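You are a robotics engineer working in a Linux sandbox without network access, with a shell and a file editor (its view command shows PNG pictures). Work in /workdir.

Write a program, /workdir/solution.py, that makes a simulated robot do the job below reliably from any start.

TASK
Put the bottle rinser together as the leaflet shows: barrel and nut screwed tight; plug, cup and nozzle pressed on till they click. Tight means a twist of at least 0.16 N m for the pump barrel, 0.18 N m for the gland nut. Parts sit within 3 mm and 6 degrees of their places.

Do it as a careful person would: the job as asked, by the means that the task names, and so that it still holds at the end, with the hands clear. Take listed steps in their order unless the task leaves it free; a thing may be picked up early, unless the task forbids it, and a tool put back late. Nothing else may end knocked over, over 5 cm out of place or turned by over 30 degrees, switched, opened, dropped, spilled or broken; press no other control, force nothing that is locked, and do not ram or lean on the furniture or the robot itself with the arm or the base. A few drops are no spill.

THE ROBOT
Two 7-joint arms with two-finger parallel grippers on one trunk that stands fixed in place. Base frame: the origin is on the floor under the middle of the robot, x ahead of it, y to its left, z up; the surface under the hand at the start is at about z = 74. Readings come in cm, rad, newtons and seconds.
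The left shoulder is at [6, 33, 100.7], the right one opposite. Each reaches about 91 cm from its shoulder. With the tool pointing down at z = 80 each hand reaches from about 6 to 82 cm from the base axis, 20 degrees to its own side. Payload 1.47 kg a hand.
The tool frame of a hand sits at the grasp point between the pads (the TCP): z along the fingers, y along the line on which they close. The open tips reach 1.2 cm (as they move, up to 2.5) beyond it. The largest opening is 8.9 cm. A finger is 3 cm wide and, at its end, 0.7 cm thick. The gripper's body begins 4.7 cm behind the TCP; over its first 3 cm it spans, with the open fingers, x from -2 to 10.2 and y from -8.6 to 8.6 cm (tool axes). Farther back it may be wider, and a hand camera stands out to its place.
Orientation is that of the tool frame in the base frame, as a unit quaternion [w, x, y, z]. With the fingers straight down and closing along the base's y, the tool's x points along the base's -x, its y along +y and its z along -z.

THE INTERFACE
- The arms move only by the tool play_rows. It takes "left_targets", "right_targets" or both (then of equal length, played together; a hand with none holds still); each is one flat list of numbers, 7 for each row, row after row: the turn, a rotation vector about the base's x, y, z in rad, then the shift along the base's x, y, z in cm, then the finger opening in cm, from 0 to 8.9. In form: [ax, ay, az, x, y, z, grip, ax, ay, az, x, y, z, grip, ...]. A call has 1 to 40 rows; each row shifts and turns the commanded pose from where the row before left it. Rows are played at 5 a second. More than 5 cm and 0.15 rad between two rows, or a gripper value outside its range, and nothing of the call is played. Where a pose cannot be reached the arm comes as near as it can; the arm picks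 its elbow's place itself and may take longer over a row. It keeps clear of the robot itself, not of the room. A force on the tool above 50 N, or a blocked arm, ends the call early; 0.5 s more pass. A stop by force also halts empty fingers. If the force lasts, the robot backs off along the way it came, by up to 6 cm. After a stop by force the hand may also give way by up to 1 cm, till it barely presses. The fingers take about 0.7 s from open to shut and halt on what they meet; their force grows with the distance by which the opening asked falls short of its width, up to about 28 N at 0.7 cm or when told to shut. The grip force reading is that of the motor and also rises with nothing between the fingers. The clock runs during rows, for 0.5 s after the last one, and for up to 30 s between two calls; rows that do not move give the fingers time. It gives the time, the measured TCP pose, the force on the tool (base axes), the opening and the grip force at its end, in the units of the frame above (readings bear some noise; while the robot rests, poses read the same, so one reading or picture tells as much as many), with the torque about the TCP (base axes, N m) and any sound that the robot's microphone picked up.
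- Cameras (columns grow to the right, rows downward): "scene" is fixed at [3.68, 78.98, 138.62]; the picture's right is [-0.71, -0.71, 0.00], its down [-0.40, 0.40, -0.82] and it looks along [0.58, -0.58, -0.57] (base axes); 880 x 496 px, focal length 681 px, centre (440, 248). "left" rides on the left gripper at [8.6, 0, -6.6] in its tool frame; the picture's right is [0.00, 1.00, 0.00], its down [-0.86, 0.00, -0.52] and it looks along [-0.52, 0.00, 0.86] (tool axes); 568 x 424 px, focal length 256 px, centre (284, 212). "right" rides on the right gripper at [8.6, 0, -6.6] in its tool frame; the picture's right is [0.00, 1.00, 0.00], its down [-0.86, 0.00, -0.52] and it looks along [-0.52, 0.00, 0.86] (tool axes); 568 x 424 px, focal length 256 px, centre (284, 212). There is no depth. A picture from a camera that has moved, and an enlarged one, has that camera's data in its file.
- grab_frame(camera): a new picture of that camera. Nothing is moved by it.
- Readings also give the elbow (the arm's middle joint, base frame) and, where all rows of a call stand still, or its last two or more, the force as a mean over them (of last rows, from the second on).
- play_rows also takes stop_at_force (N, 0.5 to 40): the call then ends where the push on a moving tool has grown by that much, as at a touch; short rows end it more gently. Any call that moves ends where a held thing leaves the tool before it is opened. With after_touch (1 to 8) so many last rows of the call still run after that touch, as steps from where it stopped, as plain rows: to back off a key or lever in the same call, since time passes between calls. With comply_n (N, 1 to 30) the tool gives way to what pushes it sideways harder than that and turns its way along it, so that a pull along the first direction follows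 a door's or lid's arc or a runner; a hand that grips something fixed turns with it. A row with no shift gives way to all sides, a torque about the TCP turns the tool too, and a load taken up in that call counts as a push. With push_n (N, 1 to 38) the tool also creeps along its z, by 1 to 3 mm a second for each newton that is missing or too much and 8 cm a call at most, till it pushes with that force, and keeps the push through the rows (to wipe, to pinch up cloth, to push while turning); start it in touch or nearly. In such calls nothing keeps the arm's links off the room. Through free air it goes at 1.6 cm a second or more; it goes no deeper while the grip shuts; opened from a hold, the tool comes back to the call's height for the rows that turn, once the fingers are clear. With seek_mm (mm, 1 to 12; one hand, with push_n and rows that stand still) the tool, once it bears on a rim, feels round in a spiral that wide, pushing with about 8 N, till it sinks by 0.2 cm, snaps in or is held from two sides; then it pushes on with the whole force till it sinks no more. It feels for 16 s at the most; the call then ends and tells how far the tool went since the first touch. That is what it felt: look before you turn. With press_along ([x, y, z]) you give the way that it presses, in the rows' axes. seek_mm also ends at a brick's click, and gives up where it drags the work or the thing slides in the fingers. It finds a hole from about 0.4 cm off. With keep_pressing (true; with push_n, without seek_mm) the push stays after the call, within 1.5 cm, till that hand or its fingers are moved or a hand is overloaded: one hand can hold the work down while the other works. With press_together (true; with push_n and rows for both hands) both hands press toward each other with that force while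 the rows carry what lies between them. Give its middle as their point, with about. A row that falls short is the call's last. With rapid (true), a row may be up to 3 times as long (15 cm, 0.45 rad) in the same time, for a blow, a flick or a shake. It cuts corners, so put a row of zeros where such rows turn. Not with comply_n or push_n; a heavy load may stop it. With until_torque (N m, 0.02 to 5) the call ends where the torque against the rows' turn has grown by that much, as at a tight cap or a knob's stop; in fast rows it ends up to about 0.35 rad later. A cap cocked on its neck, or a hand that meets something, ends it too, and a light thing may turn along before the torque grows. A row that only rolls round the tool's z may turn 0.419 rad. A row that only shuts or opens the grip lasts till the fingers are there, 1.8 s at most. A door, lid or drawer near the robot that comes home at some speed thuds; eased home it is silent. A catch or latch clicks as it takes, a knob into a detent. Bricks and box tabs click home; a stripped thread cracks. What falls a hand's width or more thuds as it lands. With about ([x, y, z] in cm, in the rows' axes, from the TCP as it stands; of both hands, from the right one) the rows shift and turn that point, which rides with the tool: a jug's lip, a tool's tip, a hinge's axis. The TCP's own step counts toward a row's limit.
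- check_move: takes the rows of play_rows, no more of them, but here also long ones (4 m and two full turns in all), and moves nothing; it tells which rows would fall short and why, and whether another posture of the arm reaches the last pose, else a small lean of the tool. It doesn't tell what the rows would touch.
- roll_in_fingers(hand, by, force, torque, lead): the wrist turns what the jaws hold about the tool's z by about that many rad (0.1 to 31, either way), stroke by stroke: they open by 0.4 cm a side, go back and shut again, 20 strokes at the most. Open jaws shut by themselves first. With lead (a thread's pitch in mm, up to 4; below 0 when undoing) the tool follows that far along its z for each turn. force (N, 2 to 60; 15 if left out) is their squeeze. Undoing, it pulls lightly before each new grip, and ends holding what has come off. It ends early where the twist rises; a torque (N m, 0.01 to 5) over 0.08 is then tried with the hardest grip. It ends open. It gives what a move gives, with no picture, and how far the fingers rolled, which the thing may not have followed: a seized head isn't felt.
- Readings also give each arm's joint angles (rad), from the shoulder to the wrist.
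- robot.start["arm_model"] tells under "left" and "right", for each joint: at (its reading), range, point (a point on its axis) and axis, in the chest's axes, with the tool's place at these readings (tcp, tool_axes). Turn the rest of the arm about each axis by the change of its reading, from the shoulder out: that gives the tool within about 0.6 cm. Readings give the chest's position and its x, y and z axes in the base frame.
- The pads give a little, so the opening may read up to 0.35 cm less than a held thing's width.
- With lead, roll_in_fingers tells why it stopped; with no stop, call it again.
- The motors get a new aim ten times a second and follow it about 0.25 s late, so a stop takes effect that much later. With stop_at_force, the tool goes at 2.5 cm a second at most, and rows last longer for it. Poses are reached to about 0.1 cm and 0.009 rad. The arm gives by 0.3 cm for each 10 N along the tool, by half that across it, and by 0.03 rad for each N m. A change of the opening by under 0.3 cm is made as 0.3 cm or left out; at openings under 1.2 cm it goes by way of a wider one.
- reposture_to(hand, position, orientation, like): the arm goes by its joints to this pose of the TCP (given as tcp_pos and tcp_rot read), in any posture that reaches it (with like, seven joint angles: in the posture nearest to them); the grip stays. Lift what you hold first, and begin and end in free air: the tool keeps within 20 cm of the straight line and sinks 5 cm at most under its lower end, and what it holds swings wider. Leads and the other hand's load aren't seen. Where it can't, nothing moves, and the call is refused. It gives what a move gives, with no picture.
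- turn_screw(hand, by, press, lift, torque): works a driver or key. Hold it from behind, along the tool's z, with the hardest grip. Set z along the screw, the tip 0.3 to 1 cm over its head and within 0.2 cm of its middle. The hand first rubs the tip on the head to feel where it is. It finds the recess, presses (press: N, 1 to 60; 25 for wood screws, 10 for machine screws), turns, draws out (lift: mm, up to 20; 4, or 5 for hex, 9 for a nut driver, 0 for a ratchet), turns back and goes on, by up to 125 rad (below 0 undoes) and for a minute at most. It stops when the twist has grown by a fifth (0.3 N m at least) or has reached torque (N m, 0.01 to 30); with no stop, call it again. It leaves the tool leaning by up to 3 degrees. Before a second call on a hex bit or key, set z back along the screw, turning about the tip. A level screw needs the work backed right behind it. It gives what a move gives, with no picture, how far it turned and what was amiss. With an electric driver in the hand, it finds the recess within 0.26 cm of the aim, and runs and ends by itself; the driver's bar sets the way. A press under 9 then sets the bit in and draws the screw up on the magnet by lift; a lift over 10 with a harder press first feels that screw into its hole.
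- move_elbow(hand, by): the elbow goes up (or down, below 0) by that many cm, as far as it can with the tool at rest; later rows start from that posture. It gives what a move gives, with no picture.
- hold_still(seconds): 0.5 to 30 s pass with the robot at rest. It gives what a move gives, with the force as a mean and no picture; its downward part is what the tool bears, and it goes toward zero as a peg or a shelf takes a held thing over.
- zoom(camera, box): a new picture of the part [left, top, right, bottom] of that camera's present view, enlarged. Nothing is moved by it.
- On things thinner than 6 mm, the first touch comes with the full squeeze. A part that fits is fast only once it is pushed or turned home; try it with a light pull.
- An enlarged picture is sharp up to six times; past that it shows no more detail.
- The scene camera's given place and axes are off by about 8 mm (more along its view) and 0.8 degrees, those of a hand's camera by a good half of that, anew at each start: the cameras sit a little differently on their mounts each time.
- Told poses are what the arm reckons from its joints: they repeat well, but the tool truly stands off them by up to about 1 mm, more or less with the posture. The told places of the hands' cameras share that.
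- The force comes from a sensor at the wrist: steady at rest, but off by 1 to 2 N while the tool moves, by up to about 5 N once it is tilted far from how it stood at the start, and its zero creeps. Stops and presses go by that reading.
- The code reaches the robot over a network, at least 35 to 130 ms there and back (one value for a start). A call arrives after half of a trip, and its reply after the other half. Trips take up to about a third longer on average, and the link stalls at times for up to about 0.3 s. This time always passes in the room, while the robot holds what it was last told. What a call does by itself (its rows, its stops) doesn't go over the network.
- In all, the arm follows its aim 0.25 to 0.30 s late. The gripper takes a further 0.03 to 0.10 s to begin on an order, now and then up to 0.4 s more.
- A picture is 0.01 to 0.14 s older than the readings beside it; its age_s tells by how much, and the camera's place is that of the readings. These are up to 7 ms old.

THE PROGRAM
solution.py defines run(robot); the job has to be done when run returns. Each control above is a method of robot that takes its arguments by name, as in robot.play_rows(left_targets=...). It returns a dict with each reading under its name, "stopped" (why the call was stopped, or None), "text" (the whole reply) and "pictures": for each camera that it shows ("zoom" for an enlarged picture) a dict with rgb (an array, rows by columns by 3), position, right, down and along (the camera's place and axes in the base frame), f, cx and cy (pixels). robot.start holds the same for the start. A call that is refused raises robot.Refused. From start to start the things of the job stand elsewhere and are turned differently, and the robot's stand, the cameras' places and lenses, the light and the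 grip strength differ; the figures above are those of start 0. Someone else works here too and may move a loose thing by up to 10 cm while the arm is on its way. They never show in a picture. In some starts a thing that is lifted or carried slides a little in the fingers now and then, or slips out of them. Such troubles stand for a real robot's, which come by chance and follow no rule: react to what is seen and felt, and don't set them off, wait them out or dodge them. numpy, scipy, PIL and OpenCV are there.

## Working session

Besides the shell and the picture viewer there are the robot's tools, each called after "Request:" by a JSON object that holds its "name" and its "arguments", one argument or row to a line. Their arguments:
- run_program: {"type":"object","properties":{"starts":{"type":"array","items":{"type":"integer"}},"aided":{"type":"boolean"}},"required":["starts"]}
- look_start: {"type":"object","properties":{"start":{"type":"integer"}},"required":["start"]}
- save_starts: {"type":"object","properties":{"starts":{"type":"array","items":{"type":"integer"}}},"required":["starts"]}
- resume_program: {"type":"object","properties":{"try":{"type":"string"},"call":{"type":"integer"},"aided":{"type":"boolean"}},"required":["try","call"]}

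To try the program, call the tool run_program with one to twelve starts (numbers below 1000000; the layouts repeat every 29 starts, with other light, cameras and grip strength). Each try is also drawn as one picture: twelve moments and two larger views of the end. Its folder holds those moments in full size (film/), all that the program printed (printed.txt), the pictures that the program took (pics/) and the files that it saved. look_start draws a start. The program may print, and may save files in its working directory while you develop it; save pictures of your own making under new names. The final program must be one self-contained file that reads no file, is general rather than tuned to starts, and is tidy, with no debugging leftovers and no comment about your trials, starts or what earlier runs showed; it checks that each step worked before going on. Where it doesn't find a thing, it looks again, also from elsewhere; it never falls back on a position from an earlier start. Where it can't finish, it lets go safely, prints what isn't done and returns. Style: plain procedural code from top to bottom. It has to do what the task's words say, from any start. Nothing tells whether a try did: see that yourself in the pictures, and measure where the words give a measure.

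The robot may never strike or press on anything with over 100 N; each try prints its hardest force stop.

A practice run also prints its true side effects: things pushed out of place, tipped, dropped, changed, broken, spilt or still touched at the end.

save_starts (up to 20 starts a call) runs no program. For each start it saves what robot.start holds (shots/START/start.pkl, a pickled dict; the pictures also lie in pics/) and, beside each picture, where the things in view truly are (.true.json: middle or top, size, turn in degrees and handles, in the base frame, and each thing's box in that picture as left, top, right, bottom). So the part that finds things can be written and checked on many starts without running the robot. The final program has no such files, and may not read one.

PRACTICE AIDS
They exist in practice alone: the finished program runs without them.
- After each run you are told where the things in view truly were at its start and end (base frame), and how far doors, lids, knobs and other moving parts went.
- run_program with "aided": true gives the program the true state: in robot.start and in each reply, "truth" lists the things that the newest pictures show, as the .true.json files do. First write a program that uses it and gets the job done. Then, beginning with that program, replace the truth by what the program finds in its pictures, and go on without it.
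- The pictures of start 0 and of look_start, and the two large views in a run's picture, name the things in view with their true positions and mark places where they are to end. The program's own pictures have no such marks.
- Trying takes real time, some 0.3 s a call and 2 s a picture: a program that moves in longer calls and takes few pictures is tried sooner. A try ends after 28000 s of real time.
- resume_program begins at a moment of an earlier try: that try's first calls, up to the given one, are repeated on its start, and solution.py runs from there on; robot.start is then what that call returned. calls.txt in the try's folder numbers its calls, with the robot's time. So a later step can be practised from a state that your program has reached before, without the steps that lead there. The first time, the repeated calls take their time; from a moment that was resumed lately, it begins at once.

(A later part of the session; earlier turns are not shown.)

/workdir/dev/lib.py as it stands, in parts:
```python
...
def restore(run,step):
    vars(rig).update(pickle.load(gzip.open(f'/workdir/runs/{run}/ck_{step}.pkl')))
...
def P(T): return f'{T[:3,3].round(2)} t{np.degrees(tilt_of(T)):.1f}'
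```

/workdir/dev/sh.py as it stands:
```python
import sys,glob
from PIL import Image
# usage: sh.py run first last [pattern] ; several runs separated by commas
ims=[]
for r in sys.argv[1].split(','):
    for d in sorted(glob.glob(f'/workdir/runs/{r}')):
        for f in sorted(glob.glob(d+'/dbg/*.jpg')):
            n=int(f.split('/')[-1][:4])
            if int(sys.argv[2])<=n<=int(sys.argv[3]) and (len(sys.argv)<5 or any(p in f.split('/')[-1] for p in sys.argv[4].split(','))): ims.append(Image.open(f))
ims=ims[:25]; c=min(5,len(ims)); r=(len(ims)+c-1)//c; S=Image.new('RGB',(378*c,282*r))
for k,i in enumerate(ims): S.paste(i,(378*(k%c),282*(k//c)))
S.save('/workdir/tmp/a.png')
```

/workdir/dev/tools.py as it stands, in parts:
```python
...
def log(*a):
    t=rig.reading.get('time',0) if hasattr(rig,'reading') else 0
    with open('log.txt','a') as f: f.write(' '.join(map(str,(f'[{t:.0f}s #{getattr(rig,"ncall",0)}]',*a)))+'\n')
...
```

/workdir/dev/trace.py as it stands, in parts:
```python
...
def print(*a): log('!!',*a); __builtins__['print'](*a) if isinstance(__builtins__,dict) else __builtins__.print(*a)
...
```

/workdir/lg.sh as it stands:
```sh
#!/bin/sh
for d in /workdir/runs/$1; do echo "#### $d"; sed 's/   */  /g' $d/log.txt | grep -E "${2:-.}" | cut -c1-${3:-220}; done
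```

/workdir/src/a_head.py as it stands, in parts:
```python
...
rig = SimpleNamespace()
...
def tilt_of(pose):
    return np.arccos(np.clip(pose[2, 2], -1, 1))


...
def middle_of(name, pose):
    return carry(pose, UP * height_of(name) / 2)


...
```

Request:
{"name": "run_program", "arguments": {
  "starts": [34,35,38,41,42,44,45,46,47,48],
  "aided": true
}}

```text
start 34: the program ran to its end; ended at 1339 s after 946 calls; force stops 0; side effects: none; picture: runs/042_start34/film.png
truly, at the start (base frame, cm): rinser bowl middle [64.8, 18.3, 77.0], turned -91.0 degrees; strainer ring middle [46.9, 55.0, 75.2], turned -173.0 degrees; seal ring middle [55.5, 40.1, 75.2], turned -140.0 degrees; valve ball middle [50.3, -13.2, 75.7], turned 136.0 degrees; spring middle [58.8, -2.0, 77.2], turned -148.0 degrees; plunger middle [74.1, -8.7, 79.7], turned 90.0 degrees; guide bush middle [61.2, -9.4, 76.1], turned -13.0 degrees; drip grid middle [68.5, 42.5, 76.2], turned 89.0 degrees; drain plug middle [55.1, -10.4, 76.2], turned -24.0 degrees; pump barrel middle [52.1, 9.8, 75.7], turned -179.0 degrees; gland nut middle [64.2, -17.2, 75.8], turned 90.0 degrees; bottle cup middle [68.9, 0.6, 76.8], turned 72.0 degrees; spray nozzle middle [63.8, -23.7, 75.3], turned -164.0 degrees; pump board middle [64.1, -8.7, 75.2], turned -90.0 degrees; grid board middle [64.0, 42.6, 74.8], turned -91.0 degrees
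truly, at the end (base frame, cm): rinser bowl middle [34.9, 0.3, 77.0], turned -141.0 degrees; strainer ring middle [34.9, 0.3, 76.0], turned 53.0 degrees; seal ring middle [34.9, 0.2, 75.6], turned 154.0 degrees; valve ball middle [34.9, 0.3, 77.5], turned 80.0 degrees; spring middle [35.0, 0.3, 79.4], turned -142.0 degrees; plunger middle [34.9, 0.4, 86.4], turned 109.0 degrees; guide bush middle [34.9, 0.4, 83.9], turned 1.0 degrees; drip grid middle [34.8, 0.4, 80.7], turned 100.0 degrees; drain plug middle [29.7, -1.2, 76.0], turned -35.0 degrees; pump barrel middle [34.9, 0.3, 79.7], turned -176.0 degrees; gland nut middle [34.9, 0.3, 83.3], turned 108.0 degrees; bottle cup middle [34.9, 0.4, 88.3], turned 54.0 degrees; spray nozzle middle [34.9, 0.4, 91.4], turned -173.0 degrees; muslin middle [35.0, -53.3, 75.9], its own corners [[25.5, -57.3, 74.1], [29.8, -50.0, 74.1], [40.3, -50.8, 74.1], [34.4, -60.4, 74.2]], 23% lying open; blue glass cloth middle [52.6, -55.7, 76.0], its own corners [[52.3, -56.0, 74.1], [57.0, -44.0, 75.8], [57.8, -48.5, 77.1], [42.7, -61.3, 74.1]], 22% lying open; grid board middle [64.0, 42.6, 74.8], turned -91.0 degrees
The rinser is together.

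start 35: the program ran to its end; ended at 1334 s after 901 calls; force stops 0; side effects: none; picture: runs/042_start35/film.png
truly, at the start (base frame, cm): rinser bowl middle [71.9, 7.5, 77.0], turned -87.0 degrees; strainer ring middle [54.4, 40.9, 76.2], turned -6.0 degrees; seal ring middle [67.4, 20.8, 74.9], turned -99.0 degrees; valve ball middle [63.1, -30.7, 75.7], turned -95.0 degrees; spring middle [58.7, -14.8, 77.2], turned 66.0 degrees; plunger middle [78.7, -19.6, 79.7], turned 87.0 degrees; guide bush middle [69.2, -14.8, 76.1], turned 91.0 degrees; drip grid middle [71.4, 36.6, 76.2], turned 158.0 degrees; drain plug middle [63.2, -26.9, 76.2], turned -150.0 degrees; pump barrel middle [65.6, -2.6, 75.7], turned -180.0 degrees; gland nut middle [54.7, -8.9, 75.6], turned -129.0 degrees; bottle cup middle [76.3, -29.2, 76.8], turned -138.0 degrees; spray nozzle middle [59.8, -23.1, 76.3], turned 100.0 degrees; grid board middle [67.4, 33.0, 74.8], turned -100.0 degrees
truly, at the end (base frame, cm): rinser bowl middle [36.4, 0.3, 77.0], turned -127.0 degrees; strainer ring middle [36.4, 0.3, 76.0], turned -106.0 degrees; seal ring middle [36.3, 0.2, 75.6], turned -122.0 degrees; valve ball middle [36.3, 0.3, 77.5], turned 3.0 degrees; spring middle [36.4, 0.3, 79.4], turned 108.0 degrees; plunger middle [36.4, 0.2, 86.4], turned 119.0 degrees; guide bush middle [36.4, 0.2, 83.9], turned 79.0 degrees; drip grid middle [36.4, 0.3, 80.7], turned -171.0 degrees; drain plug middle [31.8, -2.5, 76.0], turned -122.0 degrees; pump barrel middle [36.4, 0.3, 79.7], turned -128.0 degrees; gland nut middle [36.4, 0.3, 83.3], turned -147.0 degrees; bottle cup middle [36.4, 0.2, 88.3], turned -98.0 degrees; spray nozzle middle [36.4, 0.3, 91.4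], turned 141.0 degrees; muslin middle [40.0, -63.3, 75.9], its own corners [[30.5, -67.3, 74.1], [34.8, -60.0, 74.1], [45.3, -60.8, 74.1], [39.4, -70.4, 74.2]], 23% lying open; blue glass cloth middle [57.6, -65.7, 76.0], its own corners [[57.3, -66.0, 74.1], [62.0, -54.0, 75.8], [62.8, -58.5, 77.1], [47.7, -71.3, 74.1]], 22% lying open
The rinser is together.

start 38: the program ran to its end; ended at 1261 s after 903 calls; force stops 0; side effects: none; picture: runs/042_start38/film.png
truly, at the start (base frame, cm): rinser bowl middle [65.2, 21.9, 77.0], turned 178.0 degrees; strainer ring middle [53.9, 58.1, 76.2], turned 9.0 degrees; seal ring middle [48.6, 39.9, 75.0], turned 15.0 degrees; valve ball middle [53.2, 0.8, 75.7], turned 69.0 degrees; spring middle [63.7, -14.9, 77.2], turned -22.0 degrees; plunger middle [73.5, -4.0, 79.7], turned 90.0 degrees; guide bush middle [58.7, 3.2, 76.1], turned 34.0 degrees; drip grid middle [67.7, 48.2, 76.2], turned 93.0 degrees; drain plug middle [49.9, -3.5, 76.2], turned 58.0 degrees; pump barrel middle [70.7, 1.9, 78.7], turned 17.0 degrees; gland nut middle [53.4, -19.8, 74.8], turned 144.0 degrees; bottle cup middle [70.3, -20.1, 75.8], turned -47.0 degrees; spray nozzle middle [60.2, -19.7, 75.3], turned -129.0 degrees; grid board middle [63.2, 48.0, 74.8], turned -87.0 degrees; pump board middle [63.5, -4.0, 75.2], turned -90.0 degrees
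truly, at the end (base frame, cm): rinser bowl middle [35.9, 0.3, 77.0], turned 158.0 degrees; strainer ring middle [35.9, 0.2, 76.0], turned -106.0 degrees; seal ring middle [35.9, 0.3, 75.6], turned 35.0 degrees; valve ball middle [35.9, 0.2, 77.5], turned 98.0 degrees; spring middle [35.9, 0.2, 79.4], turned 22.0 degrees; plunger middle [35.9, 0.2, 86.4], turned 118.0 degrees; guide bush middle [35.9, 0.2, 83.9], turned 55.0 degrees; drip grid middle [35.9, 0.3, 80.7], turned 113.0 degrees; drain plug middle [32.0, 4.0, 76.0], turned 49.0 degrees; pump barrel middle [35.9, 0.3, 79.7], turned -26.0 degrees; gland nut middle [35.9, 0.3, 83.3], turned 160.0 degrees; bottle cup middle [35.9, 0.2, 88.3], turned -52.0 degrees; spray nozzle middle [35.9, 0.3, 91.4], turned -99.0 degrees; muslin middle [35.0, -48.3, 75.9], its own corners [[25.5, -52.3, 74.1], [29.8, -45.0, 74.1], [40.3, -45.8, 74.1], [34.4, -55.4, 74.2]], 23% lying open; blue glass cloth middle [52.6, -50.7, 76.0], its own corners [[52.3, -51.0, 74.1], [57.0, -39.0, 75.8], [57.8, -43.5, 77.1], [42.7, -56.3, 74.1]], 22% lying open; grid board middle [63.2, 48.0, 74.8], turned -87.0 degrees
The rinser is together.

start 41: the program ran to its end; ended at 1359 s after 956 calls; force stops 0; side effects: none; picture: runs/042_start41/film.png
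truly, at the start (base frame, cm): rinser bowl middle [56.5, 17.7, 77.0], turned 179.0 degrees; strainer ring middle [48.5, 52.7, 75.8], turned 53.0 degrees; seal ring middle [55.3, 32.5, 75.2], turned -59.0 degrees; valve ball middle [59.4, -10.7, 75.7], turned 130.0 degrees; spring middle [47.0, -11.0, 75.0], turned -85.0 degrees; plunger middle [73.5, -9.0, 79.7], turned 90.0 degrees; guide bush middle [65.6, -6.1, 76.1], turned -17.0 degrees; drip grid middle [68.0, 48.9, 76.2], turned -95.0 degrees; drain plug middle [54.6, -5.1, 76.2], turned -60.0 degrees; pump barrel middle [72.7, -4.3, 78.7], turned -53.0 degrees; gland nut middle [61.2, -19.4, 75.8], turned -123.0 degrees; bottle cup middle [78.5, -18.2, 75.8], turned -44.0 degrees; spray nozzle middle [51.3, -16.7, 76.3], turned 86.0 degrees; pump board middle [63.5, -9.0, 75.2], turned -90.0 degrees; grid board middle [64.0, 41.5, 74.8], turned -90.0 degrees
truly, at the end (base frame, cm): rinser bowl middle [35.3, 9.1, 77.0], turned 78.0 degrees; strainer ring middle [35.3, 9.0, 76.0], turned -88.0 degrees; seal ring middle [35.3, 9.1, 75.6], turned -178.0 degrees; valve ball middle [35.4, 9.0, 77.5], turned 40.0 degrees; spring middle [35.4, 9.0, 79.4], turned -106.0 degrees; plunger middle [35.4, 9.1, 86.4], turned 53.0 degrees; guide bush middle [35.4, 9.1, 83.9], turned -79.0 degrees; drip grid middle [35.2, 9.1, 80.7], turned -81.0 degrees; drain plug middle [38.3, 13.5, 76.1], turned -143.0 degrees; pump barrel middle [35.3, 9.1, 79.7], turned -30.0 degrees; gland nut middle [35.3, 9.1, 83.3], turned -175.0 degrees; bottle cup middle [35.4, 9.1, 88.3], turned -3.0 degrees; spray nozzle middle [35.4, 9.1, 91.4], turned 123.0 degrees; muslin middle [35.0, -53.3, 75.9], its own corners [[25.5, -57.3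, 74.1], [29.8, -50.0, 74.1], [40.3, -50.8, 74.1], [34.4, -60.4, 74.2]], 23% lying open; blue glass cloth middle [52.6, -55.7, 76.0], its own corners [[52.3, -56.0, 74.1], [57.0, -44.0, 75.8], [57.8, -48.5, 77.1], [42.7, -61.3, 74.1]], 22% lying open; grid board middle [64.0, 41.5, 74.8], turned -90.0 degrees
The rinser is together.

start 42: the program ran to its end; ended at 1348 s after 898 calls; force stops 0; side effects: none; picture: runs/042_start42/film.png
truly, at the start (base frame, cm): rinser bowl middle [68.7, 8.0, 77.0], turned -4.0 degrees; strainer ring middle [50.5, 42.4, 75.9], turned -132.0 degrees; seal ring middle [49.7, 25.3, 75.2], turned -116.0 degrees; valve ball middle [55.4, -26.3, 75.7], turned -87.0 degrees; spring middle [54.2, -23.0, 77.2], turned -74.0 degrees; plunger middle [73.5, -19.0, 79.7], turned 90.0 degrees; guide bush middle [65.5, -13.5, 76.1], turned 20.0 degrees; drip grid middle [68.6, 40.3, 76.2], turned 104.0 degrees; drain plug middle [55.2, -10.8, 76.2], turned 71.0 degrees; pump barrel middle [67.8, -25.4, 78.7], turned 106.0 degrees; gland nut middle [65.5, -32.1, 75.6], turned 89.0 degrees; bottle cup middle [79.1, -32.8, 75.8], turned -149.0 degrees; spray nozzle middle [59.9, -8.1, 76.3], turned -89.0 degrees; grid board middle [64.0, 31.5, 74.8], turned -90.0 degrees; pump board middle [63.5, -19.0, 75.2], turned -90.0 degrees
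truly, at the end (base frame, cm): rinser bowl middle [36.1, 0.9, 77.0], turned -54.0 degrees; strainer ring middle [36.1, 1.0, 76.0], turned 174.0 degrees; seal ring middle [36.1, 0.8, 75.6], turned -156.0 degrees; spring middle [36.2, 0.9, 79.4], turned -24.0 degrees; plunger middle [36.2, 0.9, 86.4], turned 124.0 degrees; guide bush middle [36.1, 0.9, 83.9], turned 56.0 degrees; drip grid middle [36.1, 0.9, 80.7], turned 118.0 degrees; drain plug middle [37.4, -4.4, 76.1], turned 151.0 degrees; pump barrel middle [36.1, 0.9, 79.7], turned 119.0 degrees; gland nut middle [36.1, 0.9, 83.3], turned 166.0 degrees; bottle cup middle [36.2, 0.9, 88.3], turned -10.0 degrees; spray nozzle middle [36.2, 0.9, 91.4], turned -66.0 degrees; muslin middle [35.0, -63.3, 75.9], its own corners [[25.5, -67.3, 74.1], [29.8, -60.0, 74.1], [40.3, -60.8, 74.1], [34.4, -70.4, 74.2]], 23% lying open; blue glass cloth middle [52.6, -65.7, 76.0], its own corners [[52.3, -66.0, 74.1], [57.0, -54.0, 75.8], [57.8, -58.5, 77.1], [42.7, -71.3, 74.1]], 22% lying open
The rinser is together.

start 44: the program ran to its end; ended at 1313 s after 872 calls; force stops 0; side effects: none; picture: runs/042_start44/film.png
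truly, at the start (base frame, cm): rinser bowl middle [72.3, 17.0, 77.0], turned -83.0 degrees; strainer ring middle [53.7, 48.6, 76.2], turned 146.0 degrees; seal ring middle [54.0, 38.3, 75.2], turned 126.0 degrees; valve ball middle [67.3, -9.1, 75.7], turned -132.0 degrees; spring middle [61.9, -9.9, 77.2], turned 180.0 degrees; plunger middle [78.5, -9.0, 79.7], turned 90.0 degrees; guide bush middle [64.6, -22.7, 75.5], turned -102.0 degrees; drip grid middle [71.5, 40.5, 76.2], turned 87.0 degrees; drain plug middle [57.2, -13.1, 76.2], turned 54.0 degrees; pump barrel middle [73.0, -7.9, 78.7], turned -41.0 degrees; gland nut middle [69.0, -15.0, 75.8], turned -172.0 degrees; bottle cup middle [75.0, 1.8, 76.8], turned 77.0 degrees; spray nozzle middle [62.4, -1.5, 76.3], turned -161.0 degrees
truly, at the end (base frame, cm): rinser bowl middle [37.8, 0.7, 77.0], turned -133.0 degrees; strainer ring middle [37.9, 0.7, 76.0], turned 17.0 degrees; seal ring middle [37.9, 0.7, 75.6], turned 45.0 degrees; valve ball middle [37.8, 0.7, 77.5], turned -128.0 degrees; spring middle [37.9, 0.7, 79.4], turned -175.0 degrees; plunger middle [37.9, 0.6, 86.4], turned 106.0 degrees; guide bush middle [37.9, 0.6, 83.9], turned -29.0 degrees; drip grid middle [38.0, 0.7, 80.7], turned -82.0 degrees; drain plug middle [32.9, -1.6, 76.1], turned 54.0 degrees; pump barrel middle [37.8, 0.7, 79.7], turned -35.0 degrees; gland nut middle [37.8, 0.7, 83.3], turned -175.0 degrees; bottle cup middle [37.9, 0.6, 88.3], turned 62.0 degrees; spray nozzle middle [37.9, 0.6, 91.4], turned -170.0 degrees; muslin middle [40.0, -53.3, 75.9], its own corners [[30.5, -57.3, 74.1], [34.8, -50.0, 74.1], [45.3, -50.8, 74.1], [39.4, -60.4, 74.2]], 23% lying open; blue glass cloth middle [57.6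, -55.7, 76.0], its own corners [[57.3, -56.0, 74.1], [62.0, -44.0, 75.8], [62.8, -48.5, 77.1], [47.7, -61.3, 74.1]], 22% lying open
The rinser is together.

start 45: the program ran to its end; ended at 1342 s after 894 calls; force stops 0; side effects: none; picture: runs/042_start45/film.png
truly, at the start (base frame, cm): rinser bowl middle [61.5, 18.3, 77.0], turned -2.0 degrees; strainer ring middle [47.1, 50.1, 75.7], turned -103.0 degrees; seal ring middle [50.6, 35.4, 75.2], turned -160.0 degrees; valve ball middle [52.2, -23.9, 74.7], turned -129.0 degrees; spring middle [59.9, -2.7, 77.2], turned 13.0 degrees; plunger middle [73.5, -9.0, 79.7], turned 90.0 degrees; guide bush middle [58.3, -23.3, 75.1], turned -25.0 degrees; drip grid middle [68.9, 50.5, 76.2], turned 164.0 degrees; drain plug middle [58.1, -11.8, 76.2], turned -101.0 degrees; pump barrel middle [70.4, 7.5, 75.7], turned 171.0 degrees; gland nut middle [57.2, 1.9, 75.8], turned 1.0 degrees; bottle cup middle [68.1, -12.8, 76.8], turned -91.0 degrees; spray nozzle middle [57.3, -16.2, 76.3], turned 47.0 degrees; pump board middle [63.5, -9.0, 75.2], turned -90.0 degrees; grid board middle [64.0, 41.5, 74.8], turned -90.0 degrees; muslin middle [35.0, -53.3, 75.9], its own corners [[25.5, -57.3, 74.1], [29.8, -50.0, 74.1], [40.3, -50.8, 74.1], [34.4, -60.4, 74.2]], 23% lying open
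truly, at the end (base frame, cm): rinser bowl middle [35.0, 8.5, 77.0], turned -20.0 degrees; strainer ring middle [35.0, 8.4, 76.0], turned -173.0 degrees; seal ring middle [35.0, 8.4, 75.6], turned 176.0 degrees; spring middle [34.9, 8.6, 79.4], turned 32.0 degrees; plunger middle [35.0, 8.5, 86.4], turned 122.0 degrees; guide bush middle [35.0, 8.5, 83.9], turned 5.0 degrees; drip grid middle [35.0, 8.5, 80.7], turned 177.0 degrees; drain plug middle [39.0, 4.9, 76.0], turned 37.0 degrees; pump barrel middle [35.0, 8.5, 79.7], turned -12.0 degrees; gland nut middle [35.0, 8.5, 83.3], turned -4.0 degrees; bottle cup middle [35.0, 8.5, 88.3], turned -48.0 degrees; spray nozzle middle [35.0, 8.5, 91.4], turned 92.0 degrees; muslin middle [35.0, -53.3, 75.9], its own corners [[25.5, -57.3, 74.1], [29.8, -50.0, 74.1], [40.3, -50.8, 74.1], [34.4, -60.4, 74.2]], 23% lying open; blue glass cloth middle [52.6, -55.7, 76.0], its own corners [[52.3, -56.0, 74.1], [57.0, -44.0, 75.8], [57.8, -48.5, 77.1], [42.7, -61.3, 74.1]], 22% lying open; grid board middle [64.0, 41.5, 74.8], turned -90.0 degrees
the bowl is no longer where it was
The rinser is together.

start 46: the program ran to its end; ended at 830 s after 529 calls; force stops 0; side effects: none; picture: runs/042_start46/film.png
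truly, at the start (base frame, cm): rinser bowl middle [63.3, 7.9, 77.0], turned -83.0 degrees; strainer ring middle [48.8, 37.2, 76.2], turned 3.0 degrees; seal ring middle [52.4, 21.9, 75.2], turned 3.0 degrees; valve ball middle [50.1, -20.6, 75.7], turned -55.0 degrees; spring middle [56.5, -23.8, 77.2], turned -86.0 degrees; plunger middle [74.0, -18.7, 79.7], turned 89.0 degrees; guide bush middle [51.9, -28.0, 76.1], turned 176.0 degrees; drip grid middle [68.0, 32.7, 76.2], turned 93.0 degrees; drain plug middle [52.3, -34.1, 75.2], turned 103.0 degrees; pump barrel middle [55.4, -1.8, 75.7], turned 4.0 degrees; gland nut middle [64.4, -33.6, 74.8], turned 145.0 degrees; bottle cup middle [80.9, -30.8, 75.8], turned 141.0 degrees; spray nozzle middle [58.8, -29.7, 76.3], turned -28.0 degrees; grid board middle [63.5, 32.4, 74.8], turned -87.0 degrees; pump board middle [64.0, -18.5, 75.2], turned -91.0 degrees
truly, at the end (base frame, cm): rinser bowl middle [35.3, 0.2, 77.0], turned -129.0 degrees; strainer ring middle [35.4, 0.1, 76.0], turned -90.0 degrees; seal ring middle [35.4, 0.2, 75.6], turned -43.0 degrees; valve ball middle [50.1, -20.6, 75.7], turned -55.0 degrees; spring middle [56.0, -24.4, 77.2], turned -82.0 degrees; plunger middle [74.0, -18.7, 79.7], turned 89.0 degrees; guide bush middle [51.9, -28.0, 76.1], turned 176.0 degrees; drip grid middle [68.0, 32.7, 76.2], turned 93.0 degrees; drain plug middle [30.6, -2.4, 76.0], turned 127.0 degrees; pump barrel middle [35.3, 0.2, 79.7], turned 163.0 degrees; gland nut middle [64.4, -33.6, 74.8], turned 145.0 degrees; bottle cup middle [80.9, -30.8, 75.8], turned 141.0 degrees; spray nozzle middle [58.8, -29.7, 76.3], turned -28.0 degrees; muslin middle [35.0, -63.3, 75.9], its own corners [[25.5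, -67.3, 74.1], [29.8, -60.0, 74.1], [40.3, -60.8, 74.1], [34.4, -70.4, 74.2]], 23% lying open; blue glass cloth middle [52.6, -65.7, 76.0], its own corners [[52.3, -66.0, 74.1], [57.0, -54.0, 75.8], [57.8, -58.5, 77.1], [42.7, -71.3, 74.1]], 22% lying open; grid board middle [63.5, 32.4, 74.8], turned -87.0 degrees
the bowl is no longer where it was
the fingers can't get at the ball
the fingers can't get at the ball
the fingers did not close on the ball
the fingers can't get at the ball
the fingers can't get at the ball
the fingers can't get at the ball
the fingers can't get at the ball
the fingers can't get at the ball
the fingers can't get at the ball
the fingers can't get at the ball
Not fitted: ball, spring, plunger, bush, nut, grid, cup, nozzle

start 47: the program ran to its end; ended at 1539 s after 1144 calls; force stops 0; side effects: none; picture: runs/042_start47/film.png
truly, at the start (base frame, cm): rinser bowl middle [63.0, 2.8, 77.0], turned -169.0 degrees; strainer ring middle [43.0, 32.8, 75.2], turned -26.0 degrees; seal ring middle [48.8, 19.9, 75.2], turned -163.0 degrees; valve ball middle [53.6, -26.7, 75.7], turned 2.0 degrees; spring middle [56.3, -37.5, 76.2], turned 154.0 degrees; plunger middle [72.9, -24.2, 79.7], turned 88.0 degrees; guide bush middle [49.9, -30.5, 76.1], turned -123.0 degrees; drip grid middle [65.9, 30.2, 76.2], turned 91.0 degrees; drain plug middle [64.1, -23.3, 76.2], turned -16.0 degrees; pump barrel middle [67.1, -18.6, 78.7], turned -142.0 degrees; gland nut middle [63.2, -38.4, 75.3], turned 114.0 degrees; bottle cup middle [75.0, -35.7, 76.8], turned 156.0 degrees; spray nozzle middle [59.0, -21.8, 76.3], turned -9.0 degrees; pump board middle [62.9, -23.8, 75.2], turned -92.0 degrees
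truly, at the end (base frame, cm): rinser bowl middle [37.9, 0.8, 77.0], turned 138.0 degrees; strainer ring middle [37.9, 0.7, 76.0], turned -128.0 degrees; seal ring middle [38.0, 0.8, 75.6], turned 141.0 degrees; valve ball middle [38.0, 0.9, 77.5], turned -147.0 degrees; spring middle [37.9, 0.9, 79.4], turned 147.0 degrees; plunger middle [38.0, 0.8, 86.4], turned 100.0 degrees; guide bush middle [38.0, 0.8, 83.9], turned -102.0 degrees; drip grid middle [37.9, 0.7, 80.7], turned -7.0 degrees; drain plug middle [35.5, 5.6, 76.0], turned -99.0 degrees; pump barrel middle [37.9, 0.8, 79.7], turned -153.0 degrees; gland nut middle [37.9, 0.8, 83.3], turned 171.0 degrees; bottle cup middle [38.0, 0.8, 88.3], turned -156.0 degrees; spray nozzle middle [38.0, 0.8, 91.4], turned 21.0 degrees; muslin middle [35.0, -68.3, 75.9], its own corners [[25.5, -72.3, 74.1], [29.8, -65.0, 74.1], [40.3, -65.8, 74.1], [34.4, -75.4, 74.2]], 23% lying open; grid board middle [61.4, 30.1, 74.8], turned -89.0 degrees; blue glass cloth middle [52.6, -70.7, 76.0], its own corners [[52.3, -71.0, 74.1], [57.0, -59.0, 75.8], [57.8, -63.5, 77.1], [42.7, -76.3, 74.1]], 22% lying open
the nozzle won't go in
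The rinser is together.

start 48: the program ran to its end; ended at 1620 s after 1079 calls; force stops 0; side effects: none; picture: runs/042_start48/film.png
truly, at the start (base frame, cm): rinser bowl middle [56.7, 16.6, 77.0], turned 77.0 degrees; strainer ring middle [48.6, 55.0, 75.2], turned -76.0 degrees; seal ring middle [53.9, 33.8, 75.2], turned -107.0 degrees; valve ball middle [61.5, -14.2, 75.7], turned 170.0 degrees; spring middle [64.0, -25.9, 76.2], turned 37.0 degrees; plunger middle [73.5, -9.0, 79.7], turned 90.0 degrees; guide bush middle [58.1, -10.2, 76.1], turned -175.0 degrees; drip grid middle [68.5, 41.5, 76.2], turned 90.0 degrees; drain plug middle [60.3, -24.6, 75.2], turned -1.0 degrees; pump barrel middle [71.6, -4.5, 78.7], turned -161.0 degrees; gland nut middle [55.9, -2.9, 75.8], turned 80.0 degrees; bottle cup middle [76.5, -18.2, 76.8], turned 108.0 degrees; spray nozzle middle [56.5, -18.7, 76.3], turned 147.0 degrees; pump board middle [63.5, -9.0, 75.2], turned -90.0 degrees; grid board middle [64.0, 41.5, 74.8], turned -90.0 degrees
truly, at the end (base frame, cm): rinser bowl middle [35.4, 8.9, 77.0], turned 50.0 degrees; strainer ring middle [35.5, 8.8, 76.0], turned -153.0 degrees; seal ring middle [35.4, 8.8, 75.6], turned -136.0 degrees; valve ball middle [35.5, 8.9, 77.5], turned 128.0 degrees; spring middle [35.5, 8.9, 79.4], turned 72.0 degrees; plunger middle [35.5, 8.9, 86.4], turned 120.0 degrees; guide bush middle [35.5, 8.9, 83.9], turned -160.0 degrees; drip grid middle [35.4, 8.9, 80.7], turned 109.0 degrees; drain plug middle [40.2, 11.4, 76.0], turned 26.0 degrees; pump barrel middle [35.4, 8.9, 79.7], turned -98.0 degrees; gland nut middle [35.4, 8.9, 83.3], turned 40.0 degrees; bottle cup middle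 [35.5, 8.9, 88.3], turned 167.0 degrees; spray nozzle middle [35.5, 8.9, 91.4], turned -168.0 degrees; muslin middle [35.0, -53.3, 75.9], its own corners [[25.5, -57.3, 74.1], [29.8, -50.0, 74.1], [40.3, -50.8, 74.1], [34.4, -60.4, 74.2]], 23% lying open; blue glass cloth middle [52.6, -55.7, 76.0], its own corners [[52.3, -56.0, 74.1], [57.0, -44.0, 75.8], [57.8, -48.5, 77.1], [42.7, -61.3, 74.1]], 22% lying open; grid board middle [64.0, 41.5, 74.8], turned -90.0 degrees
The rinser is together.
```

```bash
cd /workdir; ./lg.sh '042_start*' '!!|CRASH|END|tighten|fell|False' 170 | head -90; grep -n "ball" runs/042_start46/log.txt | cut -c1-220 | head -50
```

```text
#### /workdir/runs/042_start34
[636s #427]  tighten 0.32 [0.00 0.17 0.19 0.19 0.20 0.14 0.24 0.27 0.27 0.27 0.32 -0.01] z [0.0 -0.0 -0.0 -0.0 -0.1 -0.1 -0.1 -0.1 -0.1 -0.1 -0.1 -0.1]
[1129s #787]  tighten 0.27 [0.00 0.22 0.20 0.22 0.22 0.27 0.00] z [0.0 -0.0 -0.1 -0.1 -0.2 -0.2 -0.2]
[1338s #946] !! The rinser is together.
[1338s #946] END cpu 72
#### /workdir/runs/042_start35
[650s #420]  tighten 0.27 [0.00 0.23 0.26 0.26 0.27 0.00] z [0.0 0.0 -0.0 -0.0 -0.0 -0.0]
[1107s #734]  tighten 0.22 [0.00 0.18 0.19 0.21 0.21 0.22 0.24 0.24 0.25 0.24 0.26 0.04] z [0.0 -0.0 -0.0 -0.1 -0.1 -0.2 -0.2 -0.3 -0.3 -0.4 -0.4 -0.4]
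[1334s #901] !! The rinser is together.
[1334s #901] END cpu 54
#### /workdir/runs/042_start38
[628s #426]  tighten 0.28 [0.00 0.22 0.25 0.26 0.25 0.28 0.00] z [0.0 -0.0 -0.0 -0.0 -0.0 -0.0 -0.0]
[1041s #739]  tighten 0.30 [0.00 0.23 0.22 0.23 0.23 0.25 0.27 0.30 -0.01] z [0.0 -0.1 -0.1 -0.1 -0.2 -0.2 -0.3 -0.3 -0.3]
[1261s #903] !! The rinser is together.
[1261s #903] END cpu 52
#### /workdir/runs/042_start41
[630s #416]  tighten 0.27 [0.00 0.19 0.21 0.26 0.27 -0.01] z [0.0 0.0 0.0 0.0 0.0 0.0]
[1130s #781]  tighten 0.19 [0.00 0.15 0.15 0.16 0.16 0.19 0.18 0.15 0.18 0.16 0.16 -0.04] z [0.0 -0.1 -0.1 -0.1 -0.1 -0.1 -0.2 -0.2 -0.3 -0.4 -0.4 -0.4]
[1150s #801]  tighten 0.28 [0.00 0.24 0.24 0.25 0.28 -0.02] z [0.0 -0.2 -0.2 -0.2 -0.2 -0.2]
[1359s #956] !! The rinser is together.
[1359s #956] END cpu 55
#### /workdir/runs/042_start42
[261s #160]  enter strainer [0. 0.] False [0.02 -0.03 1.22] t0.2 F [-0.2 0.2 0.2]
[618s #394]  tighten 0.27 [0.00 0.21 0.23 0.27 -0.00] z [0.0 0.0 0.0 -0.0 0.0]
[1079s #712]  tighten 0.25 [0.00 0.18 0.19 0.20 0.22 0.23 0.25 0.22 0.29 0.04] z [0.0 -0.0 -0.1 -0.1 -0.2 -0.2 -0.3 -0.3 -0.3 -0.3]
[1348s #898] !! The rinser is together.
[1348s #898] END cpu 58
#### /workdir/runs/042_start44
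[655s #417]  tighten 0.27 [0.00 0.20 0.22 0.23 0.21 0.16 0.11 0.10 0.25 0.27 0.00] z [0.0 -0.0 -0.0 -0.0 -0.0 -0.1 -0.1 -0.2 -0.2 -0.2 -0.2]
[1081s #707]  tighten 0.24 [0.00 0.15 0.21 0.20 0.22 0.22 0.16 0.24 0.22 0.23 0.21 0.00] z [0.0 0.1 0.0 -0.0 -0.0 -0.1 -0.1 -0.1 -0.2 -0.2 -0.3 -0.3]
[1313s #872] !! The rinser is together.
[1313s #872] END cpu 60
#### /workdir/runs/042_start45
[119s #69] !! the bowl is no longer where it was
[708s #439]  tighten 0.28 [0.00 0.17 0.21 0.16 0.09 0.14 0.25 0.22 0.28 0.00] z [0.0 0.0 -0.0 -0.1 -0.1 -0.1 -0.1 -0.2 -0.2 -0.2]
[1136s #745]  tighten 0.26 [0.00 0.18 0.19 0.18 0.22 0.24 0.23 0.25 0.26 0.25 0.23 -0.02] z [0.0 -0.0 -0.1 -0.1 -0.1 -0.2 -0.2 -0.2 -0.3 -0.3 -0.3 -0.3]
[1342s #894] !! The rinser is together.
[1342s #894] END cpu 59
#### /workdir/runs/042_start46
[113s #67] !! the bowl is no longer where it was
[659s #418]  tighten 0.28 [0.00 0.20 0.23 0.26 0.28 -0.02] z [0.0 0.0 0.0 -0.0 -0.0 -0.0]
[681s #431] !! the fingers can't get at the ball
[694s #440] !! the fingers can't get at the ball
[720s #456] !! the fingers did not close on the ball
[735s #465] !! the fingers can't get at the ball
[756s #480] !! the fingers can't get at the ball
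[770s #489] !! the fingers can't get at the ball
[782s #498] !! the fingers can't get at the ball
[794s #507] !! the fingers can't get at the ball
[809s #516] !! the fingers can't get at the ball
[821s #525] !! the fingers can't get at the ball
[830s #529] !! Not fitted: ball, spring, plunger, bush, nut, grid, cup, nozzle
[830s #529] END cpu 68
#### /workdir/runs/042_start47
[607s #403]  tighten 0.29 [0.00 0.10 0.18 0.21 0.24 0.27 0.26 0.27 0.29 0.00] z [0.0 -0.1 -0.1 -0.1 -0.1 -0.1 -0.1 -0.1 -0.1 -0.1]
[703s #482]  enter spring [0. 0.] False [0.00 0.03 9.33] t0.3 F [-0.1 0.5 0.6]
[717s #496]  enter spring [-0.075  0.  ] False [0.04 -0.07 9.23] t0.4 F [-0.0 0.4 0.6]
[739s #518]  enter spring [ 0.078 -0.072] False [-0.02 0.13 9.35] t0.1 F [0.2 0.6 0.6]
[750s #530]  enter spring [-0.011  0.129] False [0.14 -0.05 9.32] t0.1 F [0.1 0.6 0.4]
[766s #546]  enter spring [-0.091 -0.119] False [-0.06 -0.06 9.22] t0.1 F [0.1 0.6 0.4]
[786s #566]  enter spring [0.165 0.029] False [0.10 0.14 9.32] t0.1 F [0.0 0.8 0.5]
[1141s #817]  tighten 0.26 [0.00 0.17 0.18 0.19 0.22 0.25 0.23 0.26 0.26 0.23 0.21 -0.01] z [0.0 -0.0 -0.0 -0.1 -0.1 -0.1 -0.1 -0.2 -0.2 -0.3 -0.4 -0.4]
[1320s #943]  enter nozzle [0. 0.] False [0.04 0.04 17.16] t0.1 F [0.3 0.1 1.3]
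[1336s #959]  enter nozzle [-0.075  0.  ] False [-0.03 -0.03 17.14] t0.1 F [0.4 0.1 1.2]
[1348s #971]  enter nozzle [ 0.078 -0.072] False [-0.01 0.09 17.15] t0.1 F [0.2 -0.1 1.4]
[1360s #983]  enter nozzle [-0.011  0.129] False [0.05 -0.05 17.17] t0.1 F [0.1 -0.1 1.3]
[1378s #1001]  enter nozzle [-0.091 -0.119] False [-0.14 0.01 17.17] t0.1 F [0.2 -0.1 1.3]
[1390s #1013]  enter nozzle [0.165 0.029] False [0.09 0.08 17.20] t0.2 F [0.2 -0.1 1.2]
[1401s #1025]  enter nozzle [-0.155  0.099] False [-0.02 -0.15 17.14] t0.2 F [0.2 0.1 1.3]
[1413s #1037]  enter nozzle [ 0.052 -0.192] False [-0.08 0.06 17.18] t0.1 F [0.1 -0.2 1.1]
[1427s #1051]  enter nozzle [0.098 0.188] False [0.20 0.00 17.19] t0.1 F [0.1 0.0 2.0]
[1440s #1065]  enter nozzle [-0.211 -0.077] False [-0.17 -0.07 17.22] t0.5 F [0.7 0.2 1.6]
[1454s #1079]  enter nozzle [ 0.219 -0.09 ] False [0.15 0.24 17.22] t0.4 F [0.2 -0.1 1.2]
[1454s #1079] !! the nozzle won't go in
[1539s #1144] !! The rinser is together.
[1539s #1144] END cpu 64
#### /workdir/runs/042_start48
[787s #487]  tighten 0.27 [0.00 0.17 0.19 0.21 0.23 0.24 0.27 0.27 0.27 0.00] z [0.0 0.0 0.0 0.0 -0.0 -0.0 -0.0 -0.0 -0.0 -0.0]
[1326s #859]  tighten 0.01 [0.00 -0.01 0.00 -0.04 -0.01 -0.02 0.01 -0.01 -0.01 -0.01 0.01 -0.02] z [0.0 -0.0 -0.0 -0.0 -0.0 -0.1 -0.1 -0.1 -0.1 -0.1 -0.1 -0.1]
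[1366s #893]  tighten 0.22 [0.00 0.02 0.04 0.07 0.18 0.20 0.21 0.22 0.21 0.21 0.23 0.01] z [0.0 -0.0 -0.0 -0.0 -0.0 -0.0 -0.1 -0.1 -0.2 -0.2 -0.3 -0.3]
[1400s #923]  tighten 0.28 [0.00 0.25 0.24 0.26 0.25 0.24 0.21 0.24 0.28 -0.02] z [0.0 -0.0 -0.1 -0.1 -0.2 -0.2 -0.2 -0.3 -0.3 -0.3]
[1620s #1079] !! The rinser is together.
[1620s #1079] END cpu 87
9:[83s #58]   parts 15s bowl[63 8] grid[68 33] strainer[49 37] seal[52 22] nut[64 -33] nozzle[59 -30] bush[52 -28] plug[52 -34] barrel[55 -2] plunger[74 -18] spring[56 -24] cup[81 -31] ball[57 -22]!6.6 missing []
82:[659s #420] == drop_in ball cpu 41
85:[681s #431]   look ball [57.15 -23.05 75.00] t0.0 err[7.05 -2.45 0.00] tt0 scores [0.58 0.09 0.07]
86:[681s #431]   lift out ball [57.15 -23.05 75.00] t0.0
87:[681s #431] !! the fingers can't get at the ball
88:[694s #440]   look ball [57.15 -23.05 75.00] t0.0 err[7.05 -2.45 0.00] tt0 scores [0.54 0.07 0.06]
89:[694s #440]   lift out ball [57.15 -23.05 75.00] t0.0
90:[694s #440] !! the fingers can't get at the ball
91:[707s #449]   look ball [56.85 -22.90 75.00] t0.0 err[6.75 -2.30 0.00] tt0 scores [0.54 0.16 0.04]
92:[707s #449]   take ball right pitch -0.00 lean 0 roll 0 clear 0.13 [1.00 0.00 2.75]
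93:[720s #456] !! the fingers did not close on the ball
94:[735s #465]   look ball [55.35 -23.05 75.00] t0.0 err[5.25 -2.45 0.00] tt0 scores [0.35 0.20 0.16]
95:[735s #465]   lift out ball [55.35 -23.05 75.00] t0.0
96:[735s #465] !! the fingers can't get at the ball
97:[756s #480]   look ball [55.50 -23.20 75.00] t0.0 err[5.40 -2.60 0.00] tt0 scores [0.39 0.17 0.12]
98:[756s #480]   lift out ball [55.50 -23.20 75.00] t0.0
99:[756s #480] !! the fingers can't get at the ball
100:[770s #489]   look ball [55.80 -23.05 75.00] t0.0 err[5.70 -2.45 0.00] tt0 scores [0.30 0.18 0.16]
101:[770s #489]   lift out ball [55.80 -23.05 75.00] t0.0
102:[770s #489] !! the fingers can't get at the ball
103:[782s #498]   look ball [55.80 -23.05 75.00] t0.0 err[5.70 -2.45 0.00] tt0 scores [0.48 0.16 0.14]
104:[782s #498]   lift out ball [55.80 -23.05 75.00] t0.0
105:[782s #498] !! the fingers can't get at the ball
106:[794s #507]   look ball [55.80 -23.05 75.00] t0.0 err[5.70 -2.45 0.00] tt0 scores [0.43 0.16 0.09]
107:[794s #507]   lift out ball [55.80 -23.05 75.00] t0.0
108:[794s #507] !! the fingers can't get at the ball
109:[809s #516]   look ball [54.90 -23.35 75.00] t0.0 err[4.80 -2.75 0.00] tt0 scores [0.39 0.24 0.13]
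110:[809s #516]   lift out ball [54.90 -23.35 75.00] t0.0
111:[809s #516] !! the fingers can't get at the ball
112:[821s #525]   look ball [55.50 -23.20 75.00] t0.0 err[5.40 -2.60 0.00] tt0 scores [0.38 0.21 0.12]
113:[821s #525]   lift out ball [55.50 -23.20 75.00] t0.0
114:[821s #525] !! the fingers can't get at the ball
116:[830s #529] !! Not fitted: ball, spring, plunger, bush, nut, grid, cup, nozzle
```

```bash
cd /workdir && sed -n 1,16p runs/042_start46/log.txt | cut -c1-220; sed -n 1,16p runs/042_start45/log.txt | cut -c1-220; python3 dev/sh.py 042_start46 428 470; ls runs/042_start46
```

```text
[0s #0] == get_ready cpu 0
[2s #1]        reposture_to left {} [27.99 42.05 99.97] 
[5s #2]        reposture_to right {} [28.04 -42.04 99.96] 
[54s #45]   calib right [0.12 -0.30 -0.09 -0.33 0.18 -0.47] agree [0.57 0.61 0.53 0.54]
[54s #45]     bowl [63.33 8.02 74.00] t0.0 err[0.03 0.12 0.00] tt0
[63s #46]       posture right [0.7 -1.2 -0.7 2.6 -0.6 1.7 -1.4] planned [-0.4 -0.9 0.0 2.6 -0.0 1.4 -2.1] off [0.00 -0.00 0.00 0.11 0.11 -0.01]
[83s #58]   calib left [-0.06 -0.21 -0.32 0.22 -0.05 0.40] agree [0.70 0.63 0.79 0.71]
[83s #58]     bowl [63.38 7.96 74.00] t0.0 err[0.08 0.06 -0.00] tt0
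[83s #58]   parts 15s bowl[63 8] grid[68 33] strainer[49 37] seal[52 22] nut[64 -33] nozzle[59 -30] bush[52 -28] plug[52 -34] barrel[55 -2] plunger[74 -18] spring[56 -24] cup[81 -31] ball[57 -22]!6.6 missing []
[83s #58] == set_up_bowl bowl cpu 21
[109s #64]   look bowl [63.39 7.97 74.00] t0.0 err[0.09 0.07 -0.00] tt0 scores [0.88]
[109s #64]   take bowl left pitch -0.00 lean 0 roll -0 clear 0.60 [0.00 0.00 4.10]
[113s #67] !! the bowl is no longer where it was
[134s #82]   look bowl [69.37 6.63 74.00] t0.0 err[0.07 0.03 -0.00] tt0 scores [0.87]
[134s #82]   take bowl left pitch -0.00 lean 0 roll -0 clear 0.60 [0.00 0.00 4.10]
[148s #91]     held bowl gap 2.16 28.9 moved [0.00 0.00 0.00] 0.0deg agree []
[0s #0] == get_ready cpu 0
[3s #1]        reposture_to left {} [27.97 42.01 100.03] 
[5s #2]        reposture_to right {} [27.98 -42.04 100.02] 
[58s #46]   calib right [-0.02 0.19 0.12 -0.44 0.07 0.35] agree [0.69 0.72 0.67 0.65]
[58s #46]     bowl [61.51 18.25 74.00] t0.0 err[0.01 -0.05 0.00] tt0
[88s #60]   calib left [0.31 -0.03 0.02 -0.19 -0.13 -0.15] agree [0.65 0.74 0.77 0.66]
[88s #60]     bowl [61.55 18.40 74.00] t0.0 err[0.05 0.10 0.00] tt0
[88s #60]   parts 16s bowl[62 18] nozzle[57 -16] grid[69 51] bush[58 -23] cup[68 -13] strainer[47 50] seal[51 36] plunger[73 -9] spring[60 -3] plug[58 -12] nut[57 2] barrel[70 8] ball[52 -24] missing []
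[88s #60] == set_up_bowl bowl cpu 22
[116s #66]   look bowl [61.53 18.41 74.00] t0.0 err[0.03 0.11 0.00] tt0 scores [0.83]
[116s #66]   take bowl left pitch -0.00 lean 0 roll -0 clear 0.60 [0.00 0.00 4.10]
[119s #69] !! the bowl is no longer where it was
[137s #84]   look bowl [53.90 13.85 74.00] t0.0 err[0.00 0.05 0.00] tt0 scores [0.82]
[137s #84]   take bowl left pitch -0.00 lean 0 roll -0 clear 0.60 [0.00 0.00 4.10]
[150s #93]     held bowl gap 2.16 28.2 moved [0.00 0.00 0.00] 0.0deg agree []
[157s #97]     held bowl gap 2.16 27.6 moved [0.00 0.00 0.00] 0.0deg agree []
calls.txt
ck_ball.pkl
ck_barrel.pkl
ck_bowl.pkl
ck_plug.pkl
ck_seal.pkl
ck_strainer.pkl
dbg
empty.pkl
film
film.png
log.txt
pics
printed.txt
solution.py
```

View /workdir/tmp/a.png

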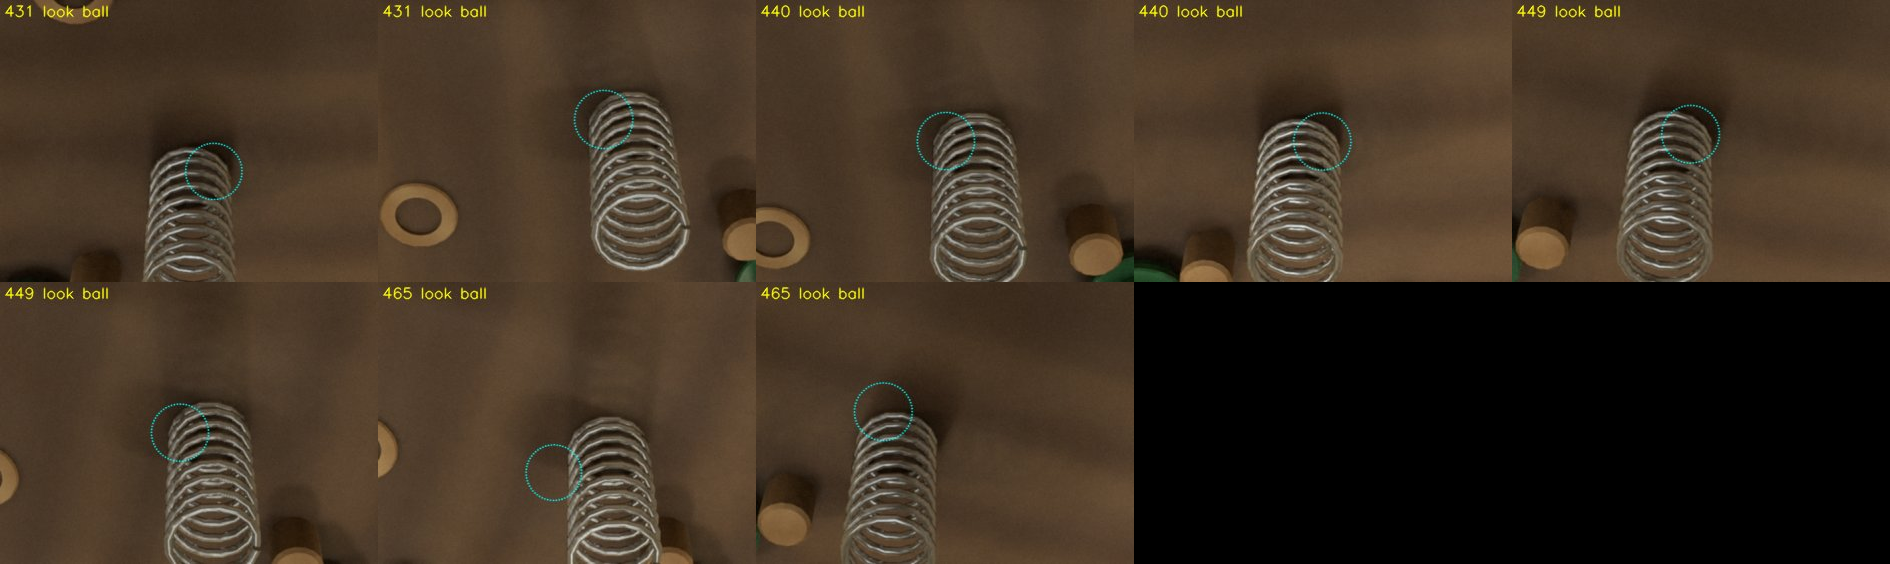

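```bash
cd /workdir && grep -h "look ball" runs/03[7-9]_*/log.txt runs/042_*/log.txt | grep -v "err\[[4-7]\." | sed 's/.*err/err/' | awk '{print $6,$7}' | tr -d '[]' | sort | tr '\n' ';'; echo; cat > tmp/q8.py <<'EOF'
exec(open('/workdir/dev/lib.py').read())
restore('042_start46','ball')
print(P(rig.loose['spring']),middle_of('spring',rig.loose['spring']),[P(p) for p in rig.guesses['ball']],[P(p) for p in rig.guesses['spring']])
import re
for f in sorted(glob.glob('/workdir/runs/0[34][7892]_*/ck_strainer.pkl')):
    run=f.split('/')[-2]; restore(run,'strainer'); L=open(f'/workdir/runs/{run}/log.txt').read(); out=[]
    for n,p in rig.loose.items():
        m=re.search(r'look '+n+r' \[(\S+) (\S+) (\S+)\] t(\S+) err\[(\S+) (\S+) (\S+)\] tt(\S+)',L)
        if m and abs(float(m[8])-np.degrees(tilt_of(p)))>20: out.append(f'{n} {np.degrees(tilt_of(p)):.0f}/{m[8]}')
    print(run,out)
EOF
python3 tmp/q8.py
```

```text
0.54 0.04;0.56 0.04;0.58 0.05;0.58 0.05;0.60 0.03;0.61 0.09;0.62 0.03;0.65 0.06;0.66 0.05;0.67 0.04;0.68 0.04;0.69 0.04;0.70 0.06;0.71 0.04;0.71 0.04;0.72 0.03;0.72 0.04;0.73 0.03;0.73 0.05;0.73 0.09;0.73 0.09;0.75 0.04;0.75 0.04;0.75 0.05;0.76 0.04;0.76 0.04;0.76 0.05;0.76 0.08;0.77 0.03;0.78 0.04;0.78 0.05;0.78 0.09;0.78 0.14;0.79 0.04;0.80 0.08;0.81 0.13;scores 0.07;scores 0.10;scores 0.11;scores 0.12;scores 0.12;scores 0.12;scores 0.14;scores 0.14;scores 0.15;scores 0.16;scores 0.17;scores 0.18;
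[ 56.32 -25.15  75.16] t28.0 [ 56.475 -24.103  77.143] ['[ 49.95 -20.5   75.  ] t0.0', '[61.65  3.05 74.  ] t0.0', '[ 55.8  -54.25  74.  ] t0.0', '[65.7 14.9 74. ] t0.0'] ['[66.42  0.42 74.45] t26.1', '[19.76 -9.36 74.93] t44.6', '[ 20.94 -35.92  75.87] t57.9']
032_start0 []
037_start1 []
037_start10 ['barrel 38/0']
037_start11 []
037_start12 []
037_start3 []
037_start4 []
037_start5 []
037_start7 []
037_start8 []
037_start9 []
038_start13 []
038_start14 []
038_start15 []
038_start16 []
038_start17 []
038_start18 []
038_start19 []
038_start3 []
038_start6 []
038_start9 []
039_start29 []
039_start30 []
039_start31 []
039_start32 []
039_start33 []
039_start36 []
039_start37 ['nozzle 175/0']
039_start39 []
039_start40 []
039_start43 []
042_start34 []
042_start35 []
042_start38 []
042_start41 []
042_start42 []
042_start44 []
042_start45 []
042_start46 []
042_start47 []
042_start48 []
```

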